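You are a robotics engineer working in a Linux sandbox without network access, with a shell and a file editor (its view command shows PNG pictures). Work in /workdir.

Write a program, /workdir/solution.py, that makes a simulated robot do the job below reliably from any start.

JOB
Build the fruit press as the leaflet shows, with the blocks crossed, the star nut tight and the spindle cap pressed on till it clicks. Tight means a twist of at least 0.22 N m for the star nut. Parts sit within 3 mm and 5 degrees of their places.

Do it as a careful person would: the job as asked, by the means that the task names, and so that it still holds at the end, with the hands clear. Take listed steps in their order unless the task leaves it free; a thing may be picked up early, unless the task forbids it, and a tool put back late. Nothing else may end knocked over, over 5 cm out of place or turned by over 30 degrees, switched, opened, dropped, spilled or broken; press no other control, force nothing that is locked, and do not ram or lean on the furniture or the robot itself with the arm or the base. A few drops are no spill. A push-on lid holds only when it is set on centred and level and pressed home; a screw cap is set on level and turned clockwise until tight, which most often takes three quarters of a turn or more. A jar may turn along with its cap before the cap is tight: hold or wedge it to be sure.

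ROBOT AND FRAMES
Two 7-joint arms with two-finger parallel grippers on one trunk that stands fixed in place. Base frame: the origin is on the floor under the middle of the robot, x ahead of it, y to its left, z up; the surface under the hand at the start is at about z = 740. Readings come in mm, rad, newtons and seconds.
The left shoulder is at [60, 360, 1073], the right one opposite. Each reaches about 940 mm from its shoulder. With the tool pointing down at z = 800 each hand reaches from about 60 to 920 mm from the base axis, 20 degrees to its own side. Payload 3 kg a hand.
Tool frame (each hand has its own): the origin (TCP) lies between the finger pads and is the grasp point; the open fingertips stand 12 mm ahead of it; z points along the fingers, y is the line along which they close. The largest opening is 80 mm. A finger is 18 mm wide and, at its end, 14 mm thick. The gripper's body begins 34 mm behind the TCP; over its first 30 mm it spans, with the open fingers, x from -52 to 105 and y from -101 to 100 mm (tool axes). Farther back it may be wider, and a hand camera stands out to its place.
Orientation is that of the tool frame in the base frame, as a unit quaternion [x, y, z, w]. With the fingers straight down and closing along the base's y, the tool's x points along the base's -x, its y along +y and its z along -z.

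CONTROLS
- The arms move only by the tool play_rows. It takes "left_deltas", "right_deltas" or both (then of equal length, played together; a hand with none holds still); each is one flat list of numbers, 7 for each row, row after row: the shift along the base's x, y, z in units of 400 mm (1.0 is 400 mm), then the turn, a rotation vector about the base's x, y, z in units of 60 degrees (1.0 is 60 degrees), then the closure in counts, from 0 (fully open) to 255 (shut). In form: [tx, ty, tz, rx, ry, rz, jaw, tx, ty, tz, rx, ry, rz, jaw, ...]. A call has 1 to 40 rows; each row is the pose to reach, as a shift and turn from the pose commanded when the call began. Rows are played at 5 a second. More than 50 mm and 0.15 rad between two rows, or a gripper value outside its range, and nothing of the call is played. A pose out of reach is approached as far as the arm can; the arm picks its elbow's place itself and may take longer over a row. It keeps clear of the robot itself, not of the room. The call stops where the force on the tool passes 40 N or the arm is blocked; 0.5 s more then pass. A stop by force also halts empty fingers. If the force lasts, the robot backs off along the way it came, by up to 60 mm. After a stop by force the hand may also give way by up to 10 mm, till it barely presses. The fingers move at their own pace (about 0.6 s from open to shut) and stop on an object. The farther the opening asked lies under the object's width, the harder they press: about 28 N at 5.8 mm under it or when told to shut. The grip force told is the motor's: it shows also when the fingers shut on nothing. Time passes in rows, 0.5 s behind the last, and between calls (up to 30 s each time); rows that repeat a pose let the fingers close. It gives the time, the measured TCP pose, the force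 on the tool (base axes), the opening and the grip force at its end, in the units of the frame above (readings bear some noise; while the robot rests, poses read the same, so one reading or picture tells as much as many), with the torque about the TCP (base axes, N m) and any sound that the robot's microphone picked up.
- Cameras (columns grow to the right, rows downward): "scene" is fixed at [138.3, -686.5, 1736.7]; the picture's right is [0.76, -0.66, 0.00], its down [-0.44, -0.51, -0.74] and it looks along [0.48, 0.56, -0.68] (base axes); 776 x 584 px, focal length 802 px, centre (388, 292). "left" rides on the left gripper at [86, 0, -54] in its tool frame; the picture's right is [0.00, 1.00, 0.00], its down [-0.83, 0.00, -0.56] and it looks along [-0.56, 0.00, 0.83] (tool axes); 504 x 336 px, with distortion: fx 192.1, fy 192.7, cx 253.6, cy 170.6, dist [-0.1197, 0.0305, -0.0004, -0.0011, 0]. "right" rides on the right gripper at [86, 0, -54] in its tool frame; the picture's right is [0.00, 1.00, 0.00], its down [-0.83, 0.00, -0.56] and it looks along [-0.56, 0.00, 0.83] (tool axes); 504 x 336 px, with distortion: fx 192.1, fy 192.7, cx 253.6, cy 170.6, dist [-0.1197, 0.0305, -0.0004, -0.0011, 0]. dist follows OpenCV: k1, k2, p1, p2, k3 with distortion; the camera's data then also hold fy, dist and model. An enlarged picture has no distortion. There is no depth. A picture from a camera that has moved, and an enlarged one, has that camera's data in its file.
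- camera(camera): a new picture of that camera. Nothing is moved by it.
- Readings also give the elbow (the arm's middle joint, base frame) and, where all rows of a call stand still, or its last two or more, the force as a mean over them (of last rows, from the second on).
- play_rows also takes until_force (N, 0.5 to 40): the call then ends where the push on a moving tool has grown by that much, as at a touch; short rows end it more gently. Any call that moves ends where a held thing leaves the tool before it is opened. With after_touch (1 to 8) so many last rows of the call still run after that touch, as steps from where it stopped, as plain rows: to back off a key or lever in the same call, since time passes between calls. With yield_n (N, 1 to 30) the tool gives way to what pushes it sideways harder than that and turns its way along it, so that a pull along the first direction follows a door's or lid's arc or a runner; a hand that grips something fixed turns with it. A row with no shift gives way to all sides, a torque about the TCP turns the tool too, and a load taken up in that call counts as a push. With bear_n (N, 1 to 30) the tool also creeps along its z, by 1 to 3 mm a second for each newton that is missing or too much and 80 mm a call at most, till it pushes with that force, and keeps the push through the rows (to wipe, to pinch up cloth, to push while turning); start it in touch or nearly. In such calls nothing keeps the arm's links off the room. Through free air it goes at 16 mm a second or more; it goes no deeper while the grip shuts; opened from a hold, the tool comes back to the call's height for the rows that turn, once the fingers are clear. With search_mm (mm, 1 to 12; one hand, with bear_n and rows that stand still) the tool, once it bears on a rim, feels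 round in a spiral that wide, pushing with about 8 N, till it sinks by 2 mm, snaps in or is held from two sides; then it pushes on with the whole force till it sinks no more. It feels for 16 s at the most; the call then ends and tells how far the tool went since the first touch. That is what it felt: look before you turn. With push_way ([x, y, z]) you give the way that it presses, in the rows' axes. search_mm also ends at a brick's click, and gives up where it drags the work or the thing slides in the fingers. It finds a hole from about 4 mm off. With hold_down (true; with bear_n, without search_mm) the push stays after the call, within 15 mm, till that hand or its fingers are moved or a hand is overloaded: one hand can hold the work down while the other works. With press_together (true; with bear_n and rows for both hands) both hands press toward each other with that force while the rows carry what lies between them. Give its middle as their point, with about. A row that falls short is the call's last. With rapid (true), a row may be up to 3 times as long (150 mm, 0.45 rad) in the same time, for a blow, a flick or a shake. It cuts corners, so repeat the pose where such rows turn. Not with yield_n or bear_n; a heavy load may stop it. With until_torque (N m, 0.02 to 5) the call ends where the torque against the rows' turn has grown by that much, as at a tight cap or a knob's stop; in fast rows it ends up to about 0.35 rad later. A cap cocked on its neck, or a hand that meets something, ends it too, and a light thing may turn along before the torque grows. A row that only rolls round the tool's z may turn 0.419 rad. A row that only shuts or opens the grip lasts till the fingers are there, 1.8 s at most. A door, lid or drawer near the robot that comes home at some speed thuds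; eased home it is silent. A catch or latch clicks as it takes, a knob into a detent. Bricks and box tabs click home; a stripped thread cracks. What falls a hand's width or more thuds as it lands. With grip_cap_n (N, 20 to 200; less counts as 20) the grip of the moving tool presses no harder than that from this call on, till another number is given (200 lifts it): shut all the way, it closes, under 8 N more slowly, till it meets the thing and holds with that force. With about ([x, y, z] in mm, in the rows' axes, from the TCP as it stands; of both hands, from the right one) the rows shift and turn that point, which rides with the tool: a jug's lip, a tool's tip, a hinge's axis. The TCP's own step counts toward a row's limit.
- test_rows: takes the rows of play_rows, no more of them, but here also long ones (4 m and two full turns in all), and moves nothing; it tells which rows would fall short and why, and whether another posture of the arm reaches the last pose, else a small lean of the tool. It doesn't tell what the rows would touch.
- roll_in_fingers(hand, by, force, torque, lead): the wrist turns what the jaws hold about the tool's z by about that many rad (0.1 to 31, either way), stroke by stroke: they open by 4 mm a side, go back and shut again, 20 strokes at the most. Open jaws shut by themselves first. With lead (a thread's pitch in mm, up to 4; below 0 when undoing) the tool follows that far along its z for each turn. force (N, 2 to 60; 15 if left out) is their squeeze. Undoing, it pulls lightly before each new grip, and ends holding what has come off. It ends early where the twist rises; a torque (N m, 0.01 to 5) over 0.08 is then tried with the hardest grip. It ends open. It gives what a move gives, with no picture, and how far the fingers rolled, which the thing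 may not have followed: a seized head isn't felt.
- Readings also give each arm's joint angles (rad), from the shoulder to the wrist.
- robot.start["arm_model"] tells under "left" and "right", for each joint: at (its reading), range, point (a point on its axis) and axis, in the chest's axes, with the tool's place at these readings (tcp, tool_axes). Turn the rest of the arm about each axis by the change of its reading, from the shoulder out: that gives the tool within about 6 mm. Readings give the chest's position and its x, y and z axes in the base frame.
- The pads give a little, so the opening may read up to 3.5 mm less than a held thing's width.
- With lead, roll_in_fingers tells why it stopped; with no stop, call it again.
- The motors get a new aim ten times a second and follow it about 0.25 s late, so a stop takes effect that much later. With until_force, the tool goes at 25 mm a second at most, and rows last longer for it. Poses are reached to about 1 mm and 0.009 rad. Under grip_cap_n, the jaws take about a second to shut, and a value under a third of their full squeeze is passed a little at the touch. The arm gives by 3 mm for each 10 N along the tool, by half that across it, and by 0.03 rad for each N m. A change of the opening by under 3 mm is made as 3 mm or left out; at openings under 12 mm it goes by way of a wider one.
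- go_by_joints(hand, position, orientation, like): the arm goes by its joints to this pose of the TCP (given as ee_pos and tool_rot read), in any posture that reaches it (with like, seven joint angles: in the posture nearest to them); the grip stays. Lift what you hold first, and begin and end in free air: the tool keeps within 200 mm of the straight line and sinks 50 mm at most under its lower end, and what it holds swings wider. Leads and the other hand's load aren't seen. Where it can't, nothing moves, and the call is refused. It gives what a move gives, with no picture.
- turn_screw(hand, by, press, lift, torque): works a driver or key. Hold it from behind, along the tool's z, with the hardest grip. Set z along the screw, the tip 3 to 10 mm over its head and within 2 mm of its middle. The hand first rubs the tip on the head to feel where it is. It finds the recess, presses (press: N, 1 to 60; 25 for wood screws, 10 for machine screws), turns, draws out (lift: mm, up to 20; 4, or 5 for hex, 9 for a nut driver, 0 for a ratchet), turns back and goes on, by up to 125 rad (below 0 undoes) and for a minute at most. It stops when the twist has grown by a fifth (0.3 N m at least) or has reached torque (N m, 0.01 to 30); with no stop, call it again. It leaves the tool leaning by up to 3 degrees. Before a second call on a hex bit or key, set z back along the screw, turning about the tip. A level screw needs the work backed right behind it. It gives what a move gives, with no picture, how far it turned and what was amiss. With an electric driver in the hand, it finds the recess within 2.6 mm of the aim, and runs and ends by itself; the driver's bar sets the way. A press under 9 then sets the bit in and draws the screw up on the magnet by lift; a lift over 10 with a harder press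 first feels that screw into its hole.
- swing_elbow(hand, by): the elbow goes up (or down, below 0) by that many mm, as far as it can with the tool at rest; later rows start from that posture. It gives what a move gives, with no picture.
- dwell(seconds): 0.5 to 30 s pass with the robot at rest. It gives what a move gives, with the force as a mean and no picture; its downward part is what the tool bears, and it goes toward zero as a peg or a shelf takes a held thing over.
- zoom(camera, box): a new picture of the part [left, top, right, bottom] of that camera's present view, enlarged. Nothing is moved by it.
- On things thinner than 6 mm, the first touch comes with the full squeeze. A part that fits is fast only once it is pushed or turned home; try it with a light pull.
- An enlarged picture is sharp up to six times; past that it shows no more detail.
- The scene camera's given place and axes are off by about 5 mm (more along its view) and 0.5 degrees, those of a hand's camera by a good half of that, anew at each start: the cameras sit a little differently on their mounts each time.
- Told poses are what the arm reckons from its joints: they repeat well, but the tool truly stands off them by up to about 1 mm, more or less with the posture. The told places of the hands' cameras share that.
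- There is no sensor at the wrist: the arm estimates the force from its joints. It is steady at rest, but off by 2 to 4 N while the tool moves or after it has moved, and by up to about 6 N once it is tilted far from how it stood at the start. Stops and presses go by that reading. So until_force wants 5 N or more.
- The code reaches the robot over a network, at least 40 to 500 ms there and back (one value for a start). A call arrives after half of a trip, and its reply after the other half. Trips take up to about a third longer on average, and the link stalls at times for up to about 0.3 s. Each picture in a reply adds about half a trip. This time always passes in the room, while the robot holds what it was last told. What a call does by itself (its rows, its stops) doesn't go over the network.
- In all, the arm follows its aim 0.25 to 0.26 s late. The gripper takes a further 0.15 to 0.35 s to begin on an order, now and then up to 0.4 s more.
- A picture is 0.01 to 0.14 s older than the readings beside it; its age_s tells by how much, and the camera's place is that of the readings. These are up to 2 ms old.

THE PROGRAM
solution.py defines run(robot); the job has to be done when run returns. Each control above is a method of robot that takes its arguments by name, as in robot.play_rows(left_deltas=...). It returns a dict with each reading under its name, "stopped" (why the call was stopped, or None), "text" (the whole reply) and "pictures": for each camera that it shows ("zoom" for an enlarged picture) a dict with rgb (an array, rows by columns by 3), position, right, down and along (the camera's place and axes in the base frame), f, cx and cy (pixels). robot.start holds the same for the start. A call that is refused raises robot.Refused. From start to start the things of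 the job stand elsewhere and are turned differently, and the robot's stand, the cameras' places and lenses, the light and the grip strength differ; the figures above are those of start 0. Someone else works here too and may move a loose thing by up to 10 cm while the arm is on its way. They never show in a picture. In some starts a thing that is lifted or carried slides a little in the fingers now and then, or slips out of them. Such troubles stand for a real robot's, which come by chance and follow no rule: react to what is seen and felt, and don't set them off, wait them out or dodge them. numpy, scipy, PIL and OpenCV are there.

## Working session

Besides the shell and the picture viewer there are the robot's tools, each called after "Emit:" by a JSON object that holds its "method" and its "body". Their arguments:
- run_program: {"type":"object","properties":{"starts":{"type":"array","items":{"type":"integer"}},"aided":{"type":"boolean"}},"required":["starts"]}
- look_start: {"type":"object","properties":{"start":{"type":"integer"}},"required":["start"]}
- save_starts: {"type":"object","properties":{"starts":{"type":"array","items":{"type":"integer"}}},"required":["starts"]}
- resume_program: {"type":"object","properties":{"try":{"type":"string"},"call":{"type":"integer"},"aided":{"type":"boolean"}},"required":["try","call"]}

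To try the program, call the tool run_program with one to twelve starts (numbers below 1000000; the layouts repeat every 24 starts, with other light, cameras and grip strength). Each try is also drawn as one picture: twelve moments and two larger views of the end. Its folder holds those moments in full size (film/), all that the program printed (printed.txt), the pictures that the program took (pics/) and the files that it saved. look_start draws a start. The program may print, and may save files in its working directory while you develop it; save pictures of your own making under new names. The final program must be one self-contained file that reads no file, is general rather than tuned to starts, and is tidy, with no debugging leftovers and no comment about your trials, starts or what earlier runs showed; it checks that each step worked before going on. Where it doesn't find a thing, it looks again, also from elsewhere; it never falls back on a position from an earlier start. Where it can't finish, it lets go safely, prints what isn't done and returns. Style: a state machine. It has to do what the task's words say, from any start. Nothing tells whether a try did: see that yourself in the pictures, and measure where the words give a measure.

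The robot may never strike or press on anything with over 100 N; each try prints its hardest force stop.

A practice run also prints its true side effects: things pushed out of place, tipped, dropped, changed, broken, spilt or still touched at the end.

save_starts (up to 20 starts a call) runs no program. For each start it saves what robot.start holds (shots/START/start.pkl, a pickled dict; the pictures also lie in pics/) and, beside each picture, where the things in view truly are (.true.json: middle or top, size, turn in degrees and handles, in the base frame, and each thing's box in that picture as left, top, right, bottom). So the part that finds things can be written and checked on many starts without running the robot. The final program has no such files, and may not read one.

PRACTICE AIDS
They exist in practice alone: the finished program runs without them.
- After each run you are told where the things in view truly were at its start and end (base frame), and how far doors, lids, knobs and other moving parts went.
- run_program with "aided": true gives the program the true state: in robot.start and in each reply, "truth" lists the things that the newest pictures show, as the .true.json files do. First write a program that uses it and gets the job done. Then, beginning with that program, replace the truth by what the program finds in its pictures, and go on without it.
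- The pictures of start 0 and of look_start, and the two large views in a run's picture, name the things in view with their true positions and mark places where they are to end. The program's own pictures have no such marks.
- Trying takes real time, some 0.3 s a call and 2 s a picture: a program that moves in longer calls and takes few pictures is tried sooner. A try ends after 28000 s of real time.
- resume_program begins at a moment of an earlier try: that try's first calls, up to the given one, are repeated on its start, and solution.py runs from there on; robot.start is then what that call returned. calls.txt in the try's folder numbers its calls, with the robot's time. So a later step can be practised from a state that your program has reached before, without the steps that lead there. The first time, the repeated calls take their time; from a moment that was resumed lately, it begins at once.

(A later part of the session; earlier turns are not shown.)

```bash
cd /workdir; ls; wc -l src/*; cat dev/mk.sh; cat src/a_geometry.py src/b_shapes.py
```

```text
__pycache__
bak
dev
pics
runs
shots
solution.py
src
start0
  102 src/a_geometry.py
  275 src/b_shapes.py
  225 src/c_vision.py
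  195 src/d_arm.py
  129 src/e_parts.py
  129 src/f_bench.py
  176 src/g_plan.py
  406 src/h_builder.py
 1637 total
#!/bin/bash
# mk.sh [final | config-lines-file]
cd /workdir
if [ "$1" = final ]; then cat src/*.py > solution.py; else
python - "$@" <<'PY'
import sys,glob
s=''.join(open(f).read() for f in sorted(glob.glob('src/*.py')))
cfg='\n'.join(open(a).read() if a.endswith('.py') else ("RESUME=%r"%('/workdir/'+a) if a.endswith('.pkl') else a) for a in sys.argv[1:])
open('solution.py','w').write(s+open('dev/hooks.py').read().replace('#CONFIG',cfg))
PY
fi
python -m py_compile solution.py
"""Builds the fruit press of the leaflet with two arms and their hand cameras.

Lengths are mm, angles rad unless a name says degrees; a pose is a 4 x 4 matrix in the base frame.
"""
from dataclasses import dataclass, field
from enum import Enum, auto

import cv2
import numpy as np
from scipy.optimize import least_squares
from scipy.spatial import KDTree
from scipy.spatial.transform import Rotation

PI = np.pi
rad = np.radians
norm = np.linalg.norm
inv = np.linalg.inv


# ---------------------------------------------------------------------------------------------
# Poses

def pose(position=(0, 0, 0), rotvec=(0, 0, 0)):
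    result = np.eye(4)
    result[:3, :3] = Rotation.from_rotvec(rotvec).as_matrix()
    result[:3, 3] = position
    return result


def shift(x=0.0, y=0.0, z=0.0):
    return pose((x, y, z))


def upright(position, yaw=0.0):
    return pose(position, (0, 0, yaw))


def hand_pose(position, yaw=0.0, lean=0.0):
    """Fingers down. At yaw 0 the camera is on the robot's side; a lean over 0 raises the camera."""
    return upright(position, yaw) @ pose(rotvec=(0, PI + lean, 0))


def apply(transform, points):
    return np.asarray(points, float) @ transform[:3, :3].T + transform[:3, 3]


def place_of(transform):
    return transform[..., :3, 3]


def yaw_of(transform):
    """Heading of a pose, taken from its y axis, which stays level when a hand leans."""
    return np.arctan2(-transform[0, 1], transform[1, 1])


def rotvec_of(transform):
    return Rotation.from_matrix(transform[:3, :3]).as_rotvec()


def wrap(angle, period=2 * PI):
    return (angle + period / 2) % period - period / 2


def apart(a, b):
    """Distance and angle between two poses."""
    return norm(place_of(a) - place_of(b)), norm(rotvec_of(inv(a) @ b))


def unit(vector):
    return vector / norm(vector, axis=-1, keepdims=True)


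def turned(corners, angle):
    c, s = np.cos(angle), np.sin(angle)
    return np.asarray(corners, float) @ [[c, s], [-s, c]]


def rectangle(x0, x1, y0, y1):
    return np.array([(x0, y0), (x1, y0), (x1, y1), (x0, y1)], float)


def octagon(x, y, cut):
    """A rectangle round the origin with its corners cut off."""
    quarter = np.array([(x, y - cut), (x - cut, y)])
    return np.vstack([quarter, quarter[::-1] * (-1, 1), -quarter, quarter[::-1] * (1, -1)])


def outward(corners):
    """The normals of a convex polygon's sides."""
    normals = unit(turned(np.roll(corners, -1, axis=0) - corners, PI / 2))
    return normals * np.sign((corners[0] - corners.mean(0)) @ normals[0])


def circle(radius, count, start=0.0, end=2 * PI):
    angles = start + (np.arange(count) + 0.5) / count * (end - start)
    return radius * np.c_[np.cos(angles), np.sin(angles)]


def at_height(corners, z):
    return np.c_[corners, np.full(len(corners), z)]


# ---------------------------------------------------------------------------------------------
# Shapes: each part in its own axes, z up from its foot

class Shape:
    """The edges by which a thing is known in a picture, and the convex pieces that it fills."""

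    def __init__(self, gap=3.0):
        self.gap = gap
        self.points, self.tangents = np.empty((0, 3)), np.empty((0, 3))
        self.soft = []          # which points lie on edges so round that they only show in outline
        self.barrels = []       # radius, foot and top of upright cylinders, known by their outline
        self.pieces = []        # corners, foot and top of prisms
        self.planes = []        # the same as normals and offsets

    def add(self, points, tangents):
        self.points = np.vstack([self.points, points])
        self.tangents = np.vstack([self.tangents, np.broadcast_to(tangents, np.shape(points))])

    def line(self, a, b, gap=None):
        step = np.subtract(b, a)
        count = max(1, round(norm(step) / (gap or self.gap)))
        self.add(a + np.outer(np.arange(1, count + 1) / (count + 1), step), unit(step))

    def path(self, corners, z, closed=False):
        corners = at_height(corners, z)
        for a, b in zip(corners, np.roll(corners, -1, axis=0) if closed else corners[1:]):
            self.line(a, b)

    def arc(self, radius, z, start=0.0, end=2 * PI, centre=(0, 0)):
        ways = circle(1.0, max(2, round(radius * (end - start) / self.gap)), start, end)
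        self.add(at_height(centre + radius * ways, z), at_height(turned(ways, PI / 2), 0))

    def fill(self, corners, foot, top, bevel=0.0):
        corners = np.asarray(corners, float)
        normals = outward(corners)
        offsets = (normals * corners).sum(1)
        faces = [(at_height(normals, 0), offsets), ([(0, 0, 1), (0, 0, -1)], [top, -foot])]
        if bevel:
            faces += [(at_height(normals, way) / np.sqrt(2), (offsets - bevel + way * z) / np.sqrt(2))
                      for way, z in ((1, top), (-1, foot))]
        self.pieces.append((corners, foot, top))
        self.planes.append(tuple(np.concatenate(half) for half in zip(*faces)))

    def fill_ring(self, inner, outer, foot, top, count=16, start=0.0, end=2 * PI):
        step = (end - start) / count
        for angle in start + step * np.arange(count):
            a, b = turned((1, 0), angle), turned((1, 0), angle + step)
            near = inner / np.cos(step / 2)
            self.fill([near * a, outer * a, outer * b, near * b], foot, top)

    def prism(self, corners, foot, top):
        for z in (foot, top):
            self.path(corners, z, closed=True)
        for corner in corners:
            self.line((*corner, foot), (*corner, top))
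        self.fill(corners, foot, top)

    def rounded_prism(self, corners, foot, top, bevel):
        first = len(self.points)
        normals = outward(corners)
        mitres = normals + np.roll(normals, 1, axis=0)
        inset = corners - 2 * bevel * mitres / np.square(mitres).sum(1, keepdims=True)
        for z, loop in ((foot, inset), (foot + bevel, corners), (top - bevel, corners), (top, inset)):
            self.path(loop, z, closed=True)
        for corner in corners:
            self.line((*corner, foot + bevel), (*corner, top - bevel), gap=3.0)
        self.fill(corners, foot, top, bevel)
        self.soft += range(first, len(self.points))

    def tube(self, inner, outer, foot, top):
        for z in (foot, top):
            self.arc(outer, z)
        self.arc(inner, top)
        self.barrels.append((outer, foot, top))
        self.fill_ring(inner, outer, foot, top)

    def edges(self, eye):
        """Points and tangents of the edges and outlines that an eye at this place sees."""
        points, tangents = [self.points], [self.tangents]
        for radius, foot, top in self.barrels:
            heights = np.linspace(foot, top, round((top - foot) / self.gap) + 3)[1:-1]
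            if norm(eye[:2]) > 1.5 * radius:
                for sense in (-1, 1):
                    spot = turned(radius * unit(eye[:2]), sense * np.arccos(radius / norm(eye[:2])))
                    points.append(np.c_[np.tile(spot, (len(heights), 1)), heights])
                    tangents.append(np.tile((0.0, 0.0, 1.0), (len(heights), 1)))
        points, tangents = np.vstack(points), np.vstack(tangents)
        hidden = self.hides(points, eye)
        hidden[self.soft] |= self.hides(points[self.soft], 2 * points[self.soft] - eye)
        return points[~hidden], tangents[~hidden]

    def hides(self, points, eye, margin=-0.25):
        """Which points lie behind or inside this shape, grown by the margin."""
        hidden = np.zeros(len(points), bool)
        for normals, offsets in self.planes:
            room, rate = offsets + margin - points @ normals.T, (eye - points) @ normals.T
            share = room / np.where(abs(rate) < 1e-9, 1e-9, rate)
            enter = np.where(rate < 0, share, 0.0).max(1)
            hidden |= np.maximum(enter, 0.0) < np.minimum(np.where(rate >= 0, share, 1.0).min(1), 1.0)
        return hidden

    def skin(self, gap=6.0):
        """Points all over the pieces."""
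        points = []
        for corners, foot, top in self.pieces:
            rim = np.vstack([np.linspace(a, b, int(norm(b - a) / gap) + 1, endpoint=False)
                             for a, b in zip(corners, np.roll(corners, -1, axis=0))])
            points += [at_height(rim, z) for z in np.linspace(foot, top, int((top - foot) / gap) + 2)]
        return np.vstack(points)

    @property
    def bounds(self):
        """The eight corners of the box round the shape."""
        corners = np.vstack([at_height(corners, z) for corners, *heights in self.pieces for z in heights])
        return np.array(np.meshgrid(*np.c_[corners.min(0), corners.max(0)])).reshape(3, -1).T


FLOOR, RING_TOP, SPINDLE_TOP = 59.5, 113.5, 186.3
LOWER_RING_TOP, SLOT_RADIUS, PAN_RADIUS, FOOT_RADIUS = 69.3, 56.67, 80.75, 85.0
FEET = np.array([turned((FOOT_RADIUS, 0), rad(angle)) for angle in (90, 210, 330)])
SPOUT = np.array([(0, -reach, 55) for reach in (90, 95, 100, 105)])


def frame_shape():
    """The frame; its spout points along -y."""
    shape, slant = Shape(gap=4.0), np.tan(PI / 10)
    inner, near, far, outer, half = 49.83, 52.17, 61.16, 63.45, 14.6
    for angle in np.arange(10) * PI / 5:
        def side(radius):
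            return turned([(radius, -radius * slant), (radius, radius * slant)], angle)
        slot = turned(rectangle(near, far, -half, half), angle)
        shape.path(slot, RING_TOP, closed=True)
        shape.path(side(inner), RING_TOP)
        shape.path(side(outer), RING_TOP)
        for foot, top in ((RING_TOP - 10, RING_TOP), (FLOOR, LOWER_RING_TOP)):
            shape.fill([*side(inner), *side(near)[::-1]], foot, top)
            shape.fill([*side(far), *side(outer)[::-1]], foot, top)
            shape.fill([slot[3], slot[2], *turned(slot[[1, 0]], PI / 5)], foot, top)
    for angle in -PI / 2 + np.arange(5) * 2 * PI / 5:
        shape.fill(turned(rectangle(62, 67.9, -3.9, 3.9), angle), FLOOR, RING_TOP)
    shape.arc(PAN_RADIUS, 75)
    shape.fill(circle(PAN_RADIUS, 20), 50, FLOOR)
    shape.fill(rectangle(-6, 6, -110, -75), 40, 60)
    for foot in FEET:
        shape.fill(foot + circle(11, 8), 0, 20)
    shape.fill(circle(6.9, 12), FLOOR, SPINDLE_TOP - 1.5)
    shape.barrels.append((7.05, SPINDLE_TOP - 40, SPINDLE_TOP - 3))
    shape.gap = 2.0
    shape.arc(5.5, SPINDLE_TOP)
    return shape


def drain_shape():
    shape = Shape(gap=4.0)
    shape.arc(48, 4)
    shape.fill(circle(48, 24), 0, 4)
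    shape.gap = 1.5
    shape.arc(12.9, 19)
    shape.arc(7.7, 19)
    shape.barrels.append((12.9, 4, 19))
    shape.fill_ring(7.7, 12.9, 4, 19)
    return shape


def half_plate_shape():
    """The origin is the middle of the notch; the post stands along +y."""
    shape, outer, notch, thick = Shape(), 47.9, 14.4, 11.9
    for z in (0, thick):
        shape.arc(outer, z, 0.04, PI - 0.04)
        shape.arc(notch, z, 0.12, PI - 0.12)
        for sense in (-1, 1):
            shape.path([(sense * notch, 1.5), (sense * outer, 1.5)], z)
    shape.fill_ring(notch, outer, 0, thick, 12, 0.04, PI - 0.04)
    shape.prism(rectangle(-10.9, 10.9, 16.2, 44.4), thick, 46)
    return shape


def stave_shape():
    shape = Shape(gap=1.0)
    shape.rounded_prism(octagon(14.05, 4.05, 1.5), 0, 80, 1.5)
    return shape


def block_shape():
    shape = Shape()
    shape.prism(rectangle(-43, 43, -15, 15), 0, 18)
    shape.gap = 1.5
    shape.arc(7.8, 18)
    return shape


def washer_shape():
    shape = Shape(gap=1.5)
    shape.tube(7.8, 16.1, 0, 10)
    return shape


def nut_shape():
    shape = Shape(gap=1.5)
    shape.tube(7.4, 14.0, 0, 18)
    for angle in (0, PI / 2):
        shape.rounded_prism(turned(octagon(29.0, 6.5, 2.25), angle), 2.4, 17.4, 2.25)
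    return shape


def cap_shape():
    shape = Shape(gap=1.5)
    for z in (0, 14):
        shape.arc(11.1, z)
    shape.barrels.append((11.1, 0, 14))
    shape.fill(circle(11.1, 16), 0, 14)
    shape.fill(circle(6, 8), 14, 17)
    return shape


RACK_SLOTS = [shift(row, 50.0 * place) for row in (-37.5, 37.5) for place in range(-2, 3)]


def rack_shape(loaded=False):
    """The board and its two bars; the origin is under the middle of the ten staves."""
    shape = Shape(gap=8.0)
    board = rectangle(-204, 79, -129, 129)
    shape.path(board, 0, closed=True)
    shape.pieces.append((board, -10, 0))
    for row in (-37.5, 37.5):
        bar = rectangle(row - 23, row + 23, -126, 126)
        shape.path(bar, 20, closed=True)
        shape.fill(bar, 0, 20)
    shape.gap = 4.0
    for slot in RACK_SLOTS if loaded else ():
        shape.prism(rectangle(-14, 14, -4, 4) + place_of(slot)[:2], 20, 80)
    return shape


def palm_shape():
    """The gripper's body from the side: its x and y are the tool's x and z."""
    shape = Shape()
    flank = np.array([(17, -34), (20, -48), (25, -85), (27, -108)])
    shape.fill([*flank, *(flank[::-1] * (-1, 1))], -101, 101)
    shape.fill(rectangle(-52, -20, -83, -46), -17, 17)
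    return shape


def bracket_shape():
    """The hand camera on its bracket and the wrist, in the palm's axes."""
    shape = Shape()
    shape.fill([(75, -62), (96, -50), (110, -70), (90, -84)], -22, 22)
    shape.fill([(25, -93), (82, -70), (88, -84), (25, -108)], -15, 15)
    shape.fill(rectangle(-45, 45, -260, -110), -40, 40)
    return shape


def finger_shape():
    """A finger: its x leads away from the pad's face, its y is the tool's z."""
    shape = Shape()
    shape.fill([(0, 12), (14.5, 12), (26.5, -23), (26.5, -34), (0, -34)], -9.3, 9.3)
    return shape


FRAME, RACK, LOADED_RACK = frame_shape(), rack_shape(), rack_shape(loaded=True)
PALM, BRACKET, FINGER = palm_shape(), bracket_shape(), finger_shape()
PALM_IN_TOOL = pose(rotvec=(PI / 2, 0, 0))
BODY_SKIN = apply(PALM_IN_TOOL, np.vstack([PALM.skin(), BRACKET.skin(10.0)]))
FINGER_SKIN = FINGER.skin(4.0)


def fingers_at(width):
    finger = shift(y=width / 2) @ pose(rotvec=np.full(3, 2 * PI / 3 / np.sqrt(3)))
    return finger, upright((0, 0, 0), PI) @ finger


def hand_skin(width):
    return np.vstack([BODY_SKIN, *(apply(finger, FINGER_SKIN) for finger in fingers_at(width))])
```

```bash
cd /workdir; cat src/c_vision.py src/d_arm.py
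```

```text
# ---------------------------------------------------------------------------------------------
# Vision

CAMERA_IN_TOOL = pose((86.2, 0, -53.9), (0, -rad(34.21), 0)) @ upright((0, 0, 0), PI / 2)


def edge_field(image, blur):
    """Edge directions as complex numbers of doubled angle, near 1 in size on any clear edge."""
    if blur > 1:
        image = cv2.GaussianBlur(image, (0, 0), 0.5 * blur)
    dx, dy = (cv2.Sobel(image, cv2.CV_32F, *order) * max(blur, 1) / 8 for order in ((1, 0), (0, 1)))
    xx, yy, xy = (dx * dx).sum(2), (dy * dy).sum(2), (dx * dy).sum(2)
    scale = cv2.dilate(xx + yy, np.ones((2 * round(blur) + 3,) * 2)) + 4 * np.median(xx + yy) + 4 * max(blur, 1) ** 2
    return cv2.GaussianBlur(np.dstack([(yy - xx) / scale, -2 * xy / scale]), (0, 0), min(blur, 0.3 + 0.7 * blur))


def doubled(tangents):
    angles = 2 * np.arctan2(tangents[..., 1], tangents[..., 0])
    return np.stack([np.cos(angles), np.sin(angles)], axis=-1)


def sample(image, pixels, border=cv2.BORDER_CONSTANT, method=cv2.INTER_LINEAR):
    pixels = np.asarray(pixels, np.float32)
    return cv2.remap(image, pixels[..., 0], pixels[..., 1], method, borderMode=border)


def span(reach, step):
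    return np.arange(-round(reach / step), round(reach / step) + 1) * step


def lattice(x=(0,), y=(0,), z=(0,), rx=(0,), ry=(0,), rz=(0,)):
    """All combinations of these shifts and turns."""
    return np.array(np.meshgrid(x, y, z, rx, ry, rz), float).reshape(6, -1).T


@dataclass
class Sighting:
    pose: np.ndarray
    score: float        # share of the edges in sight that the picture shows
    count: int = 0      # of the edge points in sight

    @property
    def evidence(self):
        return self.count * (self.score - 0.4)


class View:
    """An undistorted picture from a hand camera."""

    def __init__(self, picture, mount, width):
        told = np.eye(4)
        told[:3] = np.stack([picture[key] for key in ("right", "down", "along", "position")], axis=1)
        self.told = pose(place_of(told), rotvec_of(told))
        self.picture, self.width = picture, width
        self.tool = self.told @ inv(CAMERA_IN_TOOL)
        self.camera = self.told @ mount
        self.focal, self.centre = picture["f"], np.array([picture["cx"], picture["cy"]]) - 0.5
        self.image = cv2.GaussianBlur(np.asarray(picture["rgb"], np.float32), (0, 0), 0.6)
        self.fields = {}
        self.grain = float(np.median(norm(np.diff(self.image, axis=1), axis=2)))
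        self.screens = [(PALM, self.tool @ PALM_IN_TOOL), *((FINGER, self.tool @ at) for at in fingers_at(width))]

    def pixels(self, points):
        seen = apply(inv(self.camera), points)
        return seen[..., :2] / np.maximum(seen[..., 2:], 1.0) * self.focal + self.centre

    def holds(self, pixels, margin=3):
        return ((pixels > margin) & (pixels < np.array(self.image.shape[1::-1]) - 1 - margin)).all(-1)

    def scale_at(self, point):
        """Pixels to a mm."""
        return self.focal / max(apply(inv(self.camera), point)[2], 1.0)

    def sees(self, points, screens=(), margin=0.5):
        seen = self.holds(self.pixels(points))
        for shape, where in (*self.screens, *screens):
            back = inv(where)
            seen[seen] = ~shape.hides(apply(back, points[seen]), apply(back, place_of(self.camera)), margin)
        return seen

    def colours(self, points):
        return sample(self.image, self.pixels(points)[None], cv2.BORDER_REPLICATE)[0]

    def edges_of(self, shape, where, screens):
        """The edge points in sight and their tangents, in the shape's axes."""
        points, tangents = shape.edges(apply(inv(where), place_of(self.camera)))
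        seen = self.sees(apply(where, points), screens)
        return points[seen], tangents[seen]

    def ways(self, points, tangents, where):
        return unit(self.pixels(apply(where, points + 0.1 * tangents)) - self.pixels(apply(where, points)))

    def sweep(self, shape, guess, axes, steps, screens=(), blur=1.0, count=1):
        """Of the guess moved by each step, given in those axes, the distinct poses that lie best on edges."""
        points, tangents = self.edges_of(shape, guess, screens)
        if len(points) < 8:
            return [guess]
        few = np.linspace(0, len(points) - 1, min(len(points), 300)).astype(int)
        points, tangents = points[few], tangents[few]
        directions, scores = self.directions(blur), np.zeros(len(steps))
        for turn in np.unique(steps[:, 3:], axis=0):
            chosen = (steps[:, 3:] == turn).all(1)
            swung = axes @ pose(rotvec=turn) @ inv(axes) @ guess
            found = sample(directions, self.pixels(apply(swung, points) + (steps[chosen, :3] @ axes[:3, :3].T)[:, None]))
            scores[chosen] = (found * doubled(self.ways(points, tangents, swung))).sum(2).mean(1)
        poses, outlines = [], []
        for step in steps[np.argsort(-scores)[:60 * count - 59]]:
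            where = axes @ pose(step[:3], step[3:]) @ inv(axes) @ guess
            outline = self.pixels(apply(where, points))
            if len(poses) < count and all(norm(outline - other, axis=1).max() > 5 * blur for other in outlines):
                poses.append(where)
                outlines.append(outline)
        return poses

    def directions(self, blur):
        if blur not in self.fields:
            self.fields[blur] = edge_field(self.image, blur)
        return self.fields[blur]

    def nearest_edges(self, pixels, ways, reach):
        """For each pixel, how far across its way an edge lies, and how strong that is."""
        across = turned(ways, PI / 2)
        steps = np.arange(-reach - 1, reach + 1.01, 0.5)
        profile = np.mean([sample(self.image, pixels[:, None] + steps[:, None] * across[:, None] + along * ways[:, None],
                                  cv2.BORDER_REPLICATE, cv2.INTER_CUBIC) for along in (-1.5, 0, 1.5)], axis=0)
        slope = norm(profile[:, 2:] - profile[:, :-2], axis=2)
        before, here, after, steps = slope[:, :-2], slope[:, 1:-1], slope[:, 2:], steps[2:-2]
        merit = np.minimum(here, 25) * np.exp(-(steps / reach) ** 2) * ((here >= before) & (here > after))
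        best = np.arange(len(pixels)), merit.argmax(1)
        bend = np.minimum(before[best] - 2 * here[best] + after[best], -1e-6)
        offsets = steps[best[1]] + 0.25 * np.clip((before[best] - after[best]) / bend, -1, 1)
        return offsets, here[best] * (merit[best] > 0) * (here[best] > 1.5 + 1.5 * self.grain)

    def fit(self, shape, start, axes, spread, screens=(), reaches=(3, 2, 2)):
        """The pose near the start whose edges lie on the picture's; spread says how freely it may move."""
        points, tangents = self.edges_of(shape, start, screens)
        if len(points) < 8:
            return Sighting(start, 0.0)
        change, where = np.zeros(6), start
        for reach in reaches:
            ways = self.ways(points, tangents, where)
            across, pixels = turned(ways, PI / 2), self.pixels(apply(where, points))
            offsets, strength = self.nearest_edges(pixels, ways, reach)

            def misses(amounts):
                moved = axes @ pose(amounts[:3], amounts[3:]) @ inv(axes) @ start
                return ((self.pixels(apply(moved, points)) - pixels) * across).sum(1) - offsets

            slopes = np.stack([(misses(change + 1e-4 * way) - misses(change)) / 1e-4 for way in np.eye(6)], axis=1)
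            for _ in range(4):
                miss = misses(change)
                weights = np.minimum(strength / 15, 1) / (1 + (miss / (0.25 * reach)) ** 2) / 0.7 ** 2
                change -= np.linalg.solve(slopes.T @ (slopes * weights[:, None]) + np.diag(np.power(spread, -2.0)),
                                          slopes.T @ (weights * miss) + change / np.square(spread))
            where = axes @ pose(change[:3], change[3:]) @ inv(axes) @ start
        along = (sample(self.directions(1.0), self.pixels(apply(where, points))[None])[0] * doubled(ways)).sum(1)
        shown = (abs(misses(change)) < 1.2) & (strength > 0) & (along > 0.05)
        return Sighting(where, float(shown.mean()), len(shown))

    def locate(self, shape, guess, reach, rise=0.0, twist=0.0, screens=(), count=1):
        """Finds a thing that stands level within reach of the guess, sideways, in height and in yaw."""
        pixel = 1 / self.scale_at(apply(guess, shape.points.mean(0)))
        axes = shift(*place_of(guess))
        if reach <= 1.5 * pixel:
            return self.fit(shape, guess, axes, (3, 3, max(rise, 1e-3), 1e-5, 1e-5, max(twist, 1e-5)), screens)
        step, size = max(reach / 10, pixel), norm(shape.points[:, :2], axis=1).max()
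        steps = lattice(span(reach, step), span(reach, step), span(rise, 2.5 * step), rz=span(twist, 1.5 * step / size))
        nearer = (2.5 * step if step > 1.5 * pixel else 0.0, min(rise, 6 * step), min(twist, 3 * step / size))
        return max((self.locate(shape, where, *nearer, screens)
                    for where in self.sweep(shape, guess, axes, steps, screens, max(1.0, 0.5 * step / pixel), count)),
                   key=lambda sighting: sighting.score)


class Plan:
    """A raster over the work area: rows along x, columns along y."""

    def __init__(self, low, high, cell):
        self.low, self.cell = np.array(low, float), cell
        self.x, self.y = np.meshgrid(np.arange(low[0], high[0], cell), np.arange(low[1], high[1], cell), indexing="ij")

    def points(self, z):
        return np.dstack([self.x, self.y, np.full(self.x.shape, z)])

    def cells(self, points):
        index = np.round((np.asarray(points)[..., :2] - self.low) / self.cell).astype(int)
        index = np.clip(index, 0, np.subtract(self.x.shape, 1))
        return index[..., 0], index[..., 1]


def sketch_of(shape):
    """The level edges that show from above, by height."""
    points, tangents = shape.edges(np.array([0, 0, 1e4]))
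    shown = (points[:, 2] > shape.bounds[:, 2].min() + 3.5) & (abs(tangents[:, 2]) < 0.1)
    return {z: (points[shown & level, :2], tangents[shown & level, :2])
            for z in np.unique(points[shown, 2]) for level in [points[:, 2] == z]}


def proposals(view, sketch, period, support, count):
    """The likeliest poses of a thing that stands about at the support's height, in a view from above."""
    x, y = place_of(view.camera)[:2]
    plan = Plan((x - 220, y - 360), (x + 330, y + 360), 1.4)
    size = tuple(cv2.getOptimalDFTSize(n) for n in plan.x.shape)
    spectra = {}
    for z in sketch:
        pixels = view.pixels(plan.points(support + z))
        found = edge_field(sample(view.image, pixels, cv2.BORDER_REPLICATE), 0.8) * view.holds(pixels)[..., None]
        spectra[z] = cv2.dft(np.pad(found, [(0, size[0] - found.shape[0]), (0, size[1] - found.shape[1]), (0, 0)]))
    radius = max(norm(points, axis=1).max() for points, _ in sketch.values())
    best, yaws = np.full(size, -1.0), np.zeros(size)
    for yaw in np.linspace(0, period, int(period * radius / 3.5) + 1, endpoint=False):
        product = 0
        for z, (points, tangents) in sketch.items():
            stencil = np.zeros((*size, 2), np.float32)
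            index = np.round(turned(points, yaw) / plan.cell).astype(int) % size
            np.add.at(stencil, (index[:, 0], index[:, 1]), doubled(turned(tangents, yaw)[:, ::-1]))
            product = product + cv2.mulSpectrums(spectra[z], cv2.dft(stencil), 0, conjB=True)
        score = cv2.idft(product, flags=cv2.DFT_SCALE)[..., 0] / sum(len(points) for points, _ in sketch.values())
        yaws[score > best] = yaw
        best = np.maximum(best, score)
    best = best[:plan.x.shape[0], :plan.x.shape[1]]
    peaks = np.argwhere((best == cv2.dilate(best, np.ones((13, 13)))) & (best > 0.1))
    peaks = peaks[np.argsort(-best[tuple(peaks.T)])[:count]]
    return [upright((plan.x[i, j], plan.y[i, j], support), yaws[i, j]) for i, j in peaks]


# ---------------------------------------------------------------------------------------------
# Arms

class Trouble(Exception):
    """A step didn't go as planned; perhaps because the given thing isn't where it was."""

    def __init__(self, text, missing=None):
        super().__init__(text)
        self.missing = missing


WRIST_BACK, WRIST_ASIDE, MAX_STRETCH = 206.0, 88.0, 712.0
ROLL_RANGE = (-3.65, 2.05)      # of the last joint
ROLL_EXTRA = 0.2                # what the elbow adds at either end
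FULL_OPENING = 80.0
FOREARM_SECTION = np.vstack([at_height(circle(62 * np.cos(dip), 16), -62 * np.sin(dip)) for dip in rad([0, 25, 50, 75])])


class Arm:
    """One arm with its gripper and camera."""

    def __init__(self, robot, side):
        self.robot, self.side = robot, side
        self.shoulder = np.add(robot.start["chest position"], robot.start["arm_model"][side]["point"][0])
        self.sense = 1.0 if side == "left" else -1.0
        self.lens = robot.start["pictures"][side]
        self.mount = np.eye(4)          # the true camera in the told one
        self.calibrated = False
        self.offset = np.zeros(3)       # the camera's account of the TCP less the reading
        self.opening = FULL_OPENING
        self.heard = ""                 # the sounds during this arm's moves
        self.read(robot.start)
        self.home = self.tool

    def read(self, reply):
        self.reply = reply
        self.heard += str(reply.get("heard") or "")
        self.told = pose(reply[self.side + "_ee_pos"], Rotation.from_quat(reply[self.side + "_tool_rot"]).as_rotvec())
        self.roll = reply[self.side + "_joint angles"][6]
        self.width = reply[self.side + "_grip_width"]
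        self.force = np.array(reply[self.side + "_contact_force"])
        self.torque = np.array(reply[self.side + "_ft_torque"])

    @property
    def tool(self):
        return shift(*self.offset) @ self.told

    @property
    def rest(self):
        return hand_pose((430, self.sense * 460, 1060), -self.sense * PI / 2)

    def bearing(self, point):
        return np.arctan2(point[1] - self.shoulder[1], point[0] - self.shoulder[0])

    def wrist(self, tools):
        """Where the forearm ends for poses, as long as it is unrolled."""
        axis, ray = tools[..., :3, 2], place_of(tools) - self.shoulder
        return place_of(tools) - WRIST_BACK * axis - WRIST_ASIDE * unit(ray - (ray * axis).sum(-1, keepdims=True) * axis)

    def forearm(self, tool):
        """Points on the forearm's underside, where it lies as low as it can."""
        wrist = self.wrist(tool)
        return np.vstack([wrist + along * unit(self.shoulder - wrist) + FOREARM_SECTION for along in (0, 50, 100)])

    def posture(self, tools, near=sum(ROLL_RANGE) / 2):
        """Shoulder-to-wrist distance and last joint's angle for poses."""
        wrist = self.wrist(tools)
        x, y = (((wrist - place_of(tools)) * tools[..., :3, axis]).sum(-1) for axis in (0, 1))
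        return norm(wrist - self.shoulder, axis=-1), near + wrap(self.sense * np.arctan2(y, x) - near)

    def clockwise_room(self, tool):
        """How far the hand can turn clockwise from a pose."""
        roll = self.posture(tool)[1]
        return roll - ROLL_RANGE[0] if self.side == "left" else ROLL_RANGE[1] - roll

    def strain(self, tools):
        """0 for easy poses, more near the arm's limits and infinite beyond them."""
        stretch, roll = self.posture(tools)
        spare = np.minimum(roll - ROLL_RANGE[0], ROLL_RANGE[1] - roll)
        strain = np.maximum(0, 1 - (MAX_STRETCH - stretch) / 40) + np.maximum(0, 1 - spare / 0.25) ** 2
        return np.where((stretch > MAX_STRETCH) | (spare < -ROLL_EXTRA), np.inf, strain)

    def drawn_in(self, tool):
        """The pose, drawn level toward the shoulder as far as it takes to reach it."""
        for _ in range(3):
            excess = max(0.0, self.posture(tool)[0] - MAX_STRETCH - 3)
            tool = shift(*excess * unit((self.shoulder - place_of(tool))[:2])) @ tool
        return tool

    def vantage(self, target, yaw, lean, distance, aside=0.0):
        """A pose of about that yaw whose camera has the target that far ahead, and that far toward the picture's top."""
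        for _ in range(2):
            tool = hand_pose((0, 0, 0), yaw, lean)
            tool = self.drawn_in(shift(*target - apply(tool @ CAMERA_IN_TOOL, (0, -aside, distance))) @ tool)
            roll = self.posture(tool)[1]
            yaw += self.sense * (np.clip(roll, *ROLL_RANGE) - roll)
        return tool

    def heading(self, tool, *near):
        """The pose's yaw, unwound as the last joint has to be to get there."""
        rough = self.bearing(place_of(tool)) + self.sense * self.posture(tool, *near)[1]
        return rough + wrap(yaw_of(tool) - rough)

    def between(self, start, goal, pace=40.0, turn_pace=0.13):
        """Evenly spaced poses up to the goal, turning the way that the last joint allows."""
        slight = norm(place_of(goal - start)[:2]) < 50 and apart(start, goal)[1] < 0.3
        yaws = self.heading(start, self.roll), self.heading(goal, self.roll) if slight else self.heading(goal)
        first, last = (pose(rotvec=(0, 0, -yaw)) @ end for yaw, end in zip(yaws, (start, goal)))
        tip = rotvec_of(last @ inv(first))
        distance = norm(place_of(goal) - place_of(start))
        count = int(max(distance / pace, np.hypot(yaws[1] - yaws[0], norm(tip)) / turn_pace)) + 1
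        steps = []
        for share in np.arange(1, count + 1) / count:
            step = pose(rotvec=(0, 0, yaws[0] + share * (yaws[1] - yaws[0]))) @ pose(rotvec=share * tip) @ first
            step[:3, 3] = place_of(start) + share * (place_of(goal) - place_of(start))
            steps.append(self.drawn_in(step))
        return steps

    def play(self, steps, **options):
        """Plays poses as rows. Returns why the arm stopped early, or None."""
        closure, start = 255 * (1 - self.opening / FULL_OPENING), self.tool
        while steps:
            count = 1
            while count < min(len(steps), 40) and apart(start, steps[count])[1] < 2.9:
                count += 1
            batch, steps = steps[:count], steps[count:]
            rows = [float(value) for step in batch for value in
                    (*(place_of(step) - place_of(start)) / 400, *rotvec_of(step @ inv(start)) / (PI / 3), closure)]
            self.read(self.robot.play_rows(**{self.side + "_deltas": rows}, **options))
            start = batch[-1]
            distance, angle = apart(self.tool, start)
            if self.reply["stopped"] or distance > 15 or angle > 0.1:
                return self.reply["stopped"] or "it fell short"
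        return None

    def move(self, *goals, pace=40.0, **options):
        steps = []
        for start, goal in zip((self.tool, *goals), goals):
            steps += self.between(start, goal, pace)
            steps.append(steps[-1])
        return self.play(steps, **options)

    def go(self, *goals, **options):
        """A move through free air, which nothing may stop."""
        stopped = self.move(*goals, **options)
        if stopped:
            raise Trouble(f"the {self.side} arm stopped on its way: {stopped}")

    def screw(self, axis, angle, lead, pace, **options):
        """Turns clockwise round an upright axis, sinking by the lead for each turn."""
        turns = np.linspace(0, angle, int(angle / pace) + 2)[1:]
        steps = [upright(axis - (0, 0, lead * turn / (2 * PI)), -turn) @ shift(*-axis) @ self.tool for turn in turns]
        return self.play(steps + 2 * steps[-1:], **options)

    def settle(self, goal, within):
        for _ in range(3):
            if norm(place_of(self.tool - goal) * (1, 1, 0.5)) < within:
                break
            self.go(goal, pace=10.0)

    def raise_elbow(self):
        """Swings the elbow back up if it has drifted round the line from shoulder to wrist."""
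        line = unit(apply(self.tool, (0, 0, -WRIST_BACK)) - self.shoulder)
        elbow = self.reply[self.side + "_elbow"] - self.shoulder
        aside = elbow - (elbow @ line) * line
        sag = norm(aside) * norm(line[:2]) - aside[2]
        if sag > 30:
            self.read(self.robot.swing_elbow(hand=self.side, by=float(sag)))

    def set_opening(self, opening, **options):
        self.opening = float(np.clip(opening, 0, FULL_OPENING))
        self.play([self.tool] * 3, **options)

    def spans(self, width):
        """Whether the shut jaws stand as they do on a thing of that width."""
        return width - 4.5 < self.width < width + 2

    def look(self, points, least=28.0):
        """An enlarged picture that holds the given points."""
        height, width = self.lens["rgb"].shape[:2]
        seen = apply(inv(self.tool @ CAMERA_IN_TOOL @ self.mount), points)
        flat = seen[:, :2] / np.maximum(seen[:, 2:], 1.0)
        square = np.minimum((flat ** 2).sum(1, keepdims=True), 3.0)
        k1, k2 = self.lens["dist"][:2]
        pixels = flat * (1 + k1 * square + k2 * square ** 2) * self.lens["f"] + (self.lens["cx"], self.lens["cy"])
        low, high = np.clip([pixels.min(0), pixels.max(0)], 0, (width, height))
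        half = np.array([width / height, 1.0])
        half = half * np.clip(((high - low) / 2 / half).max(), least, height / 2 - 0.01)
        middle = np.clip((low + high) / 2, half, (width, height) - half)
        box = [float(value) for value in (*(middle - half), *(middle + half))]
        view = View(self.robot.zoom(camera=self.side, box=box)["pictures"]["zoom"], self.mount, self.width)
        self.offset = place_of(view.tool) - place_of(self.told)
        return view
```

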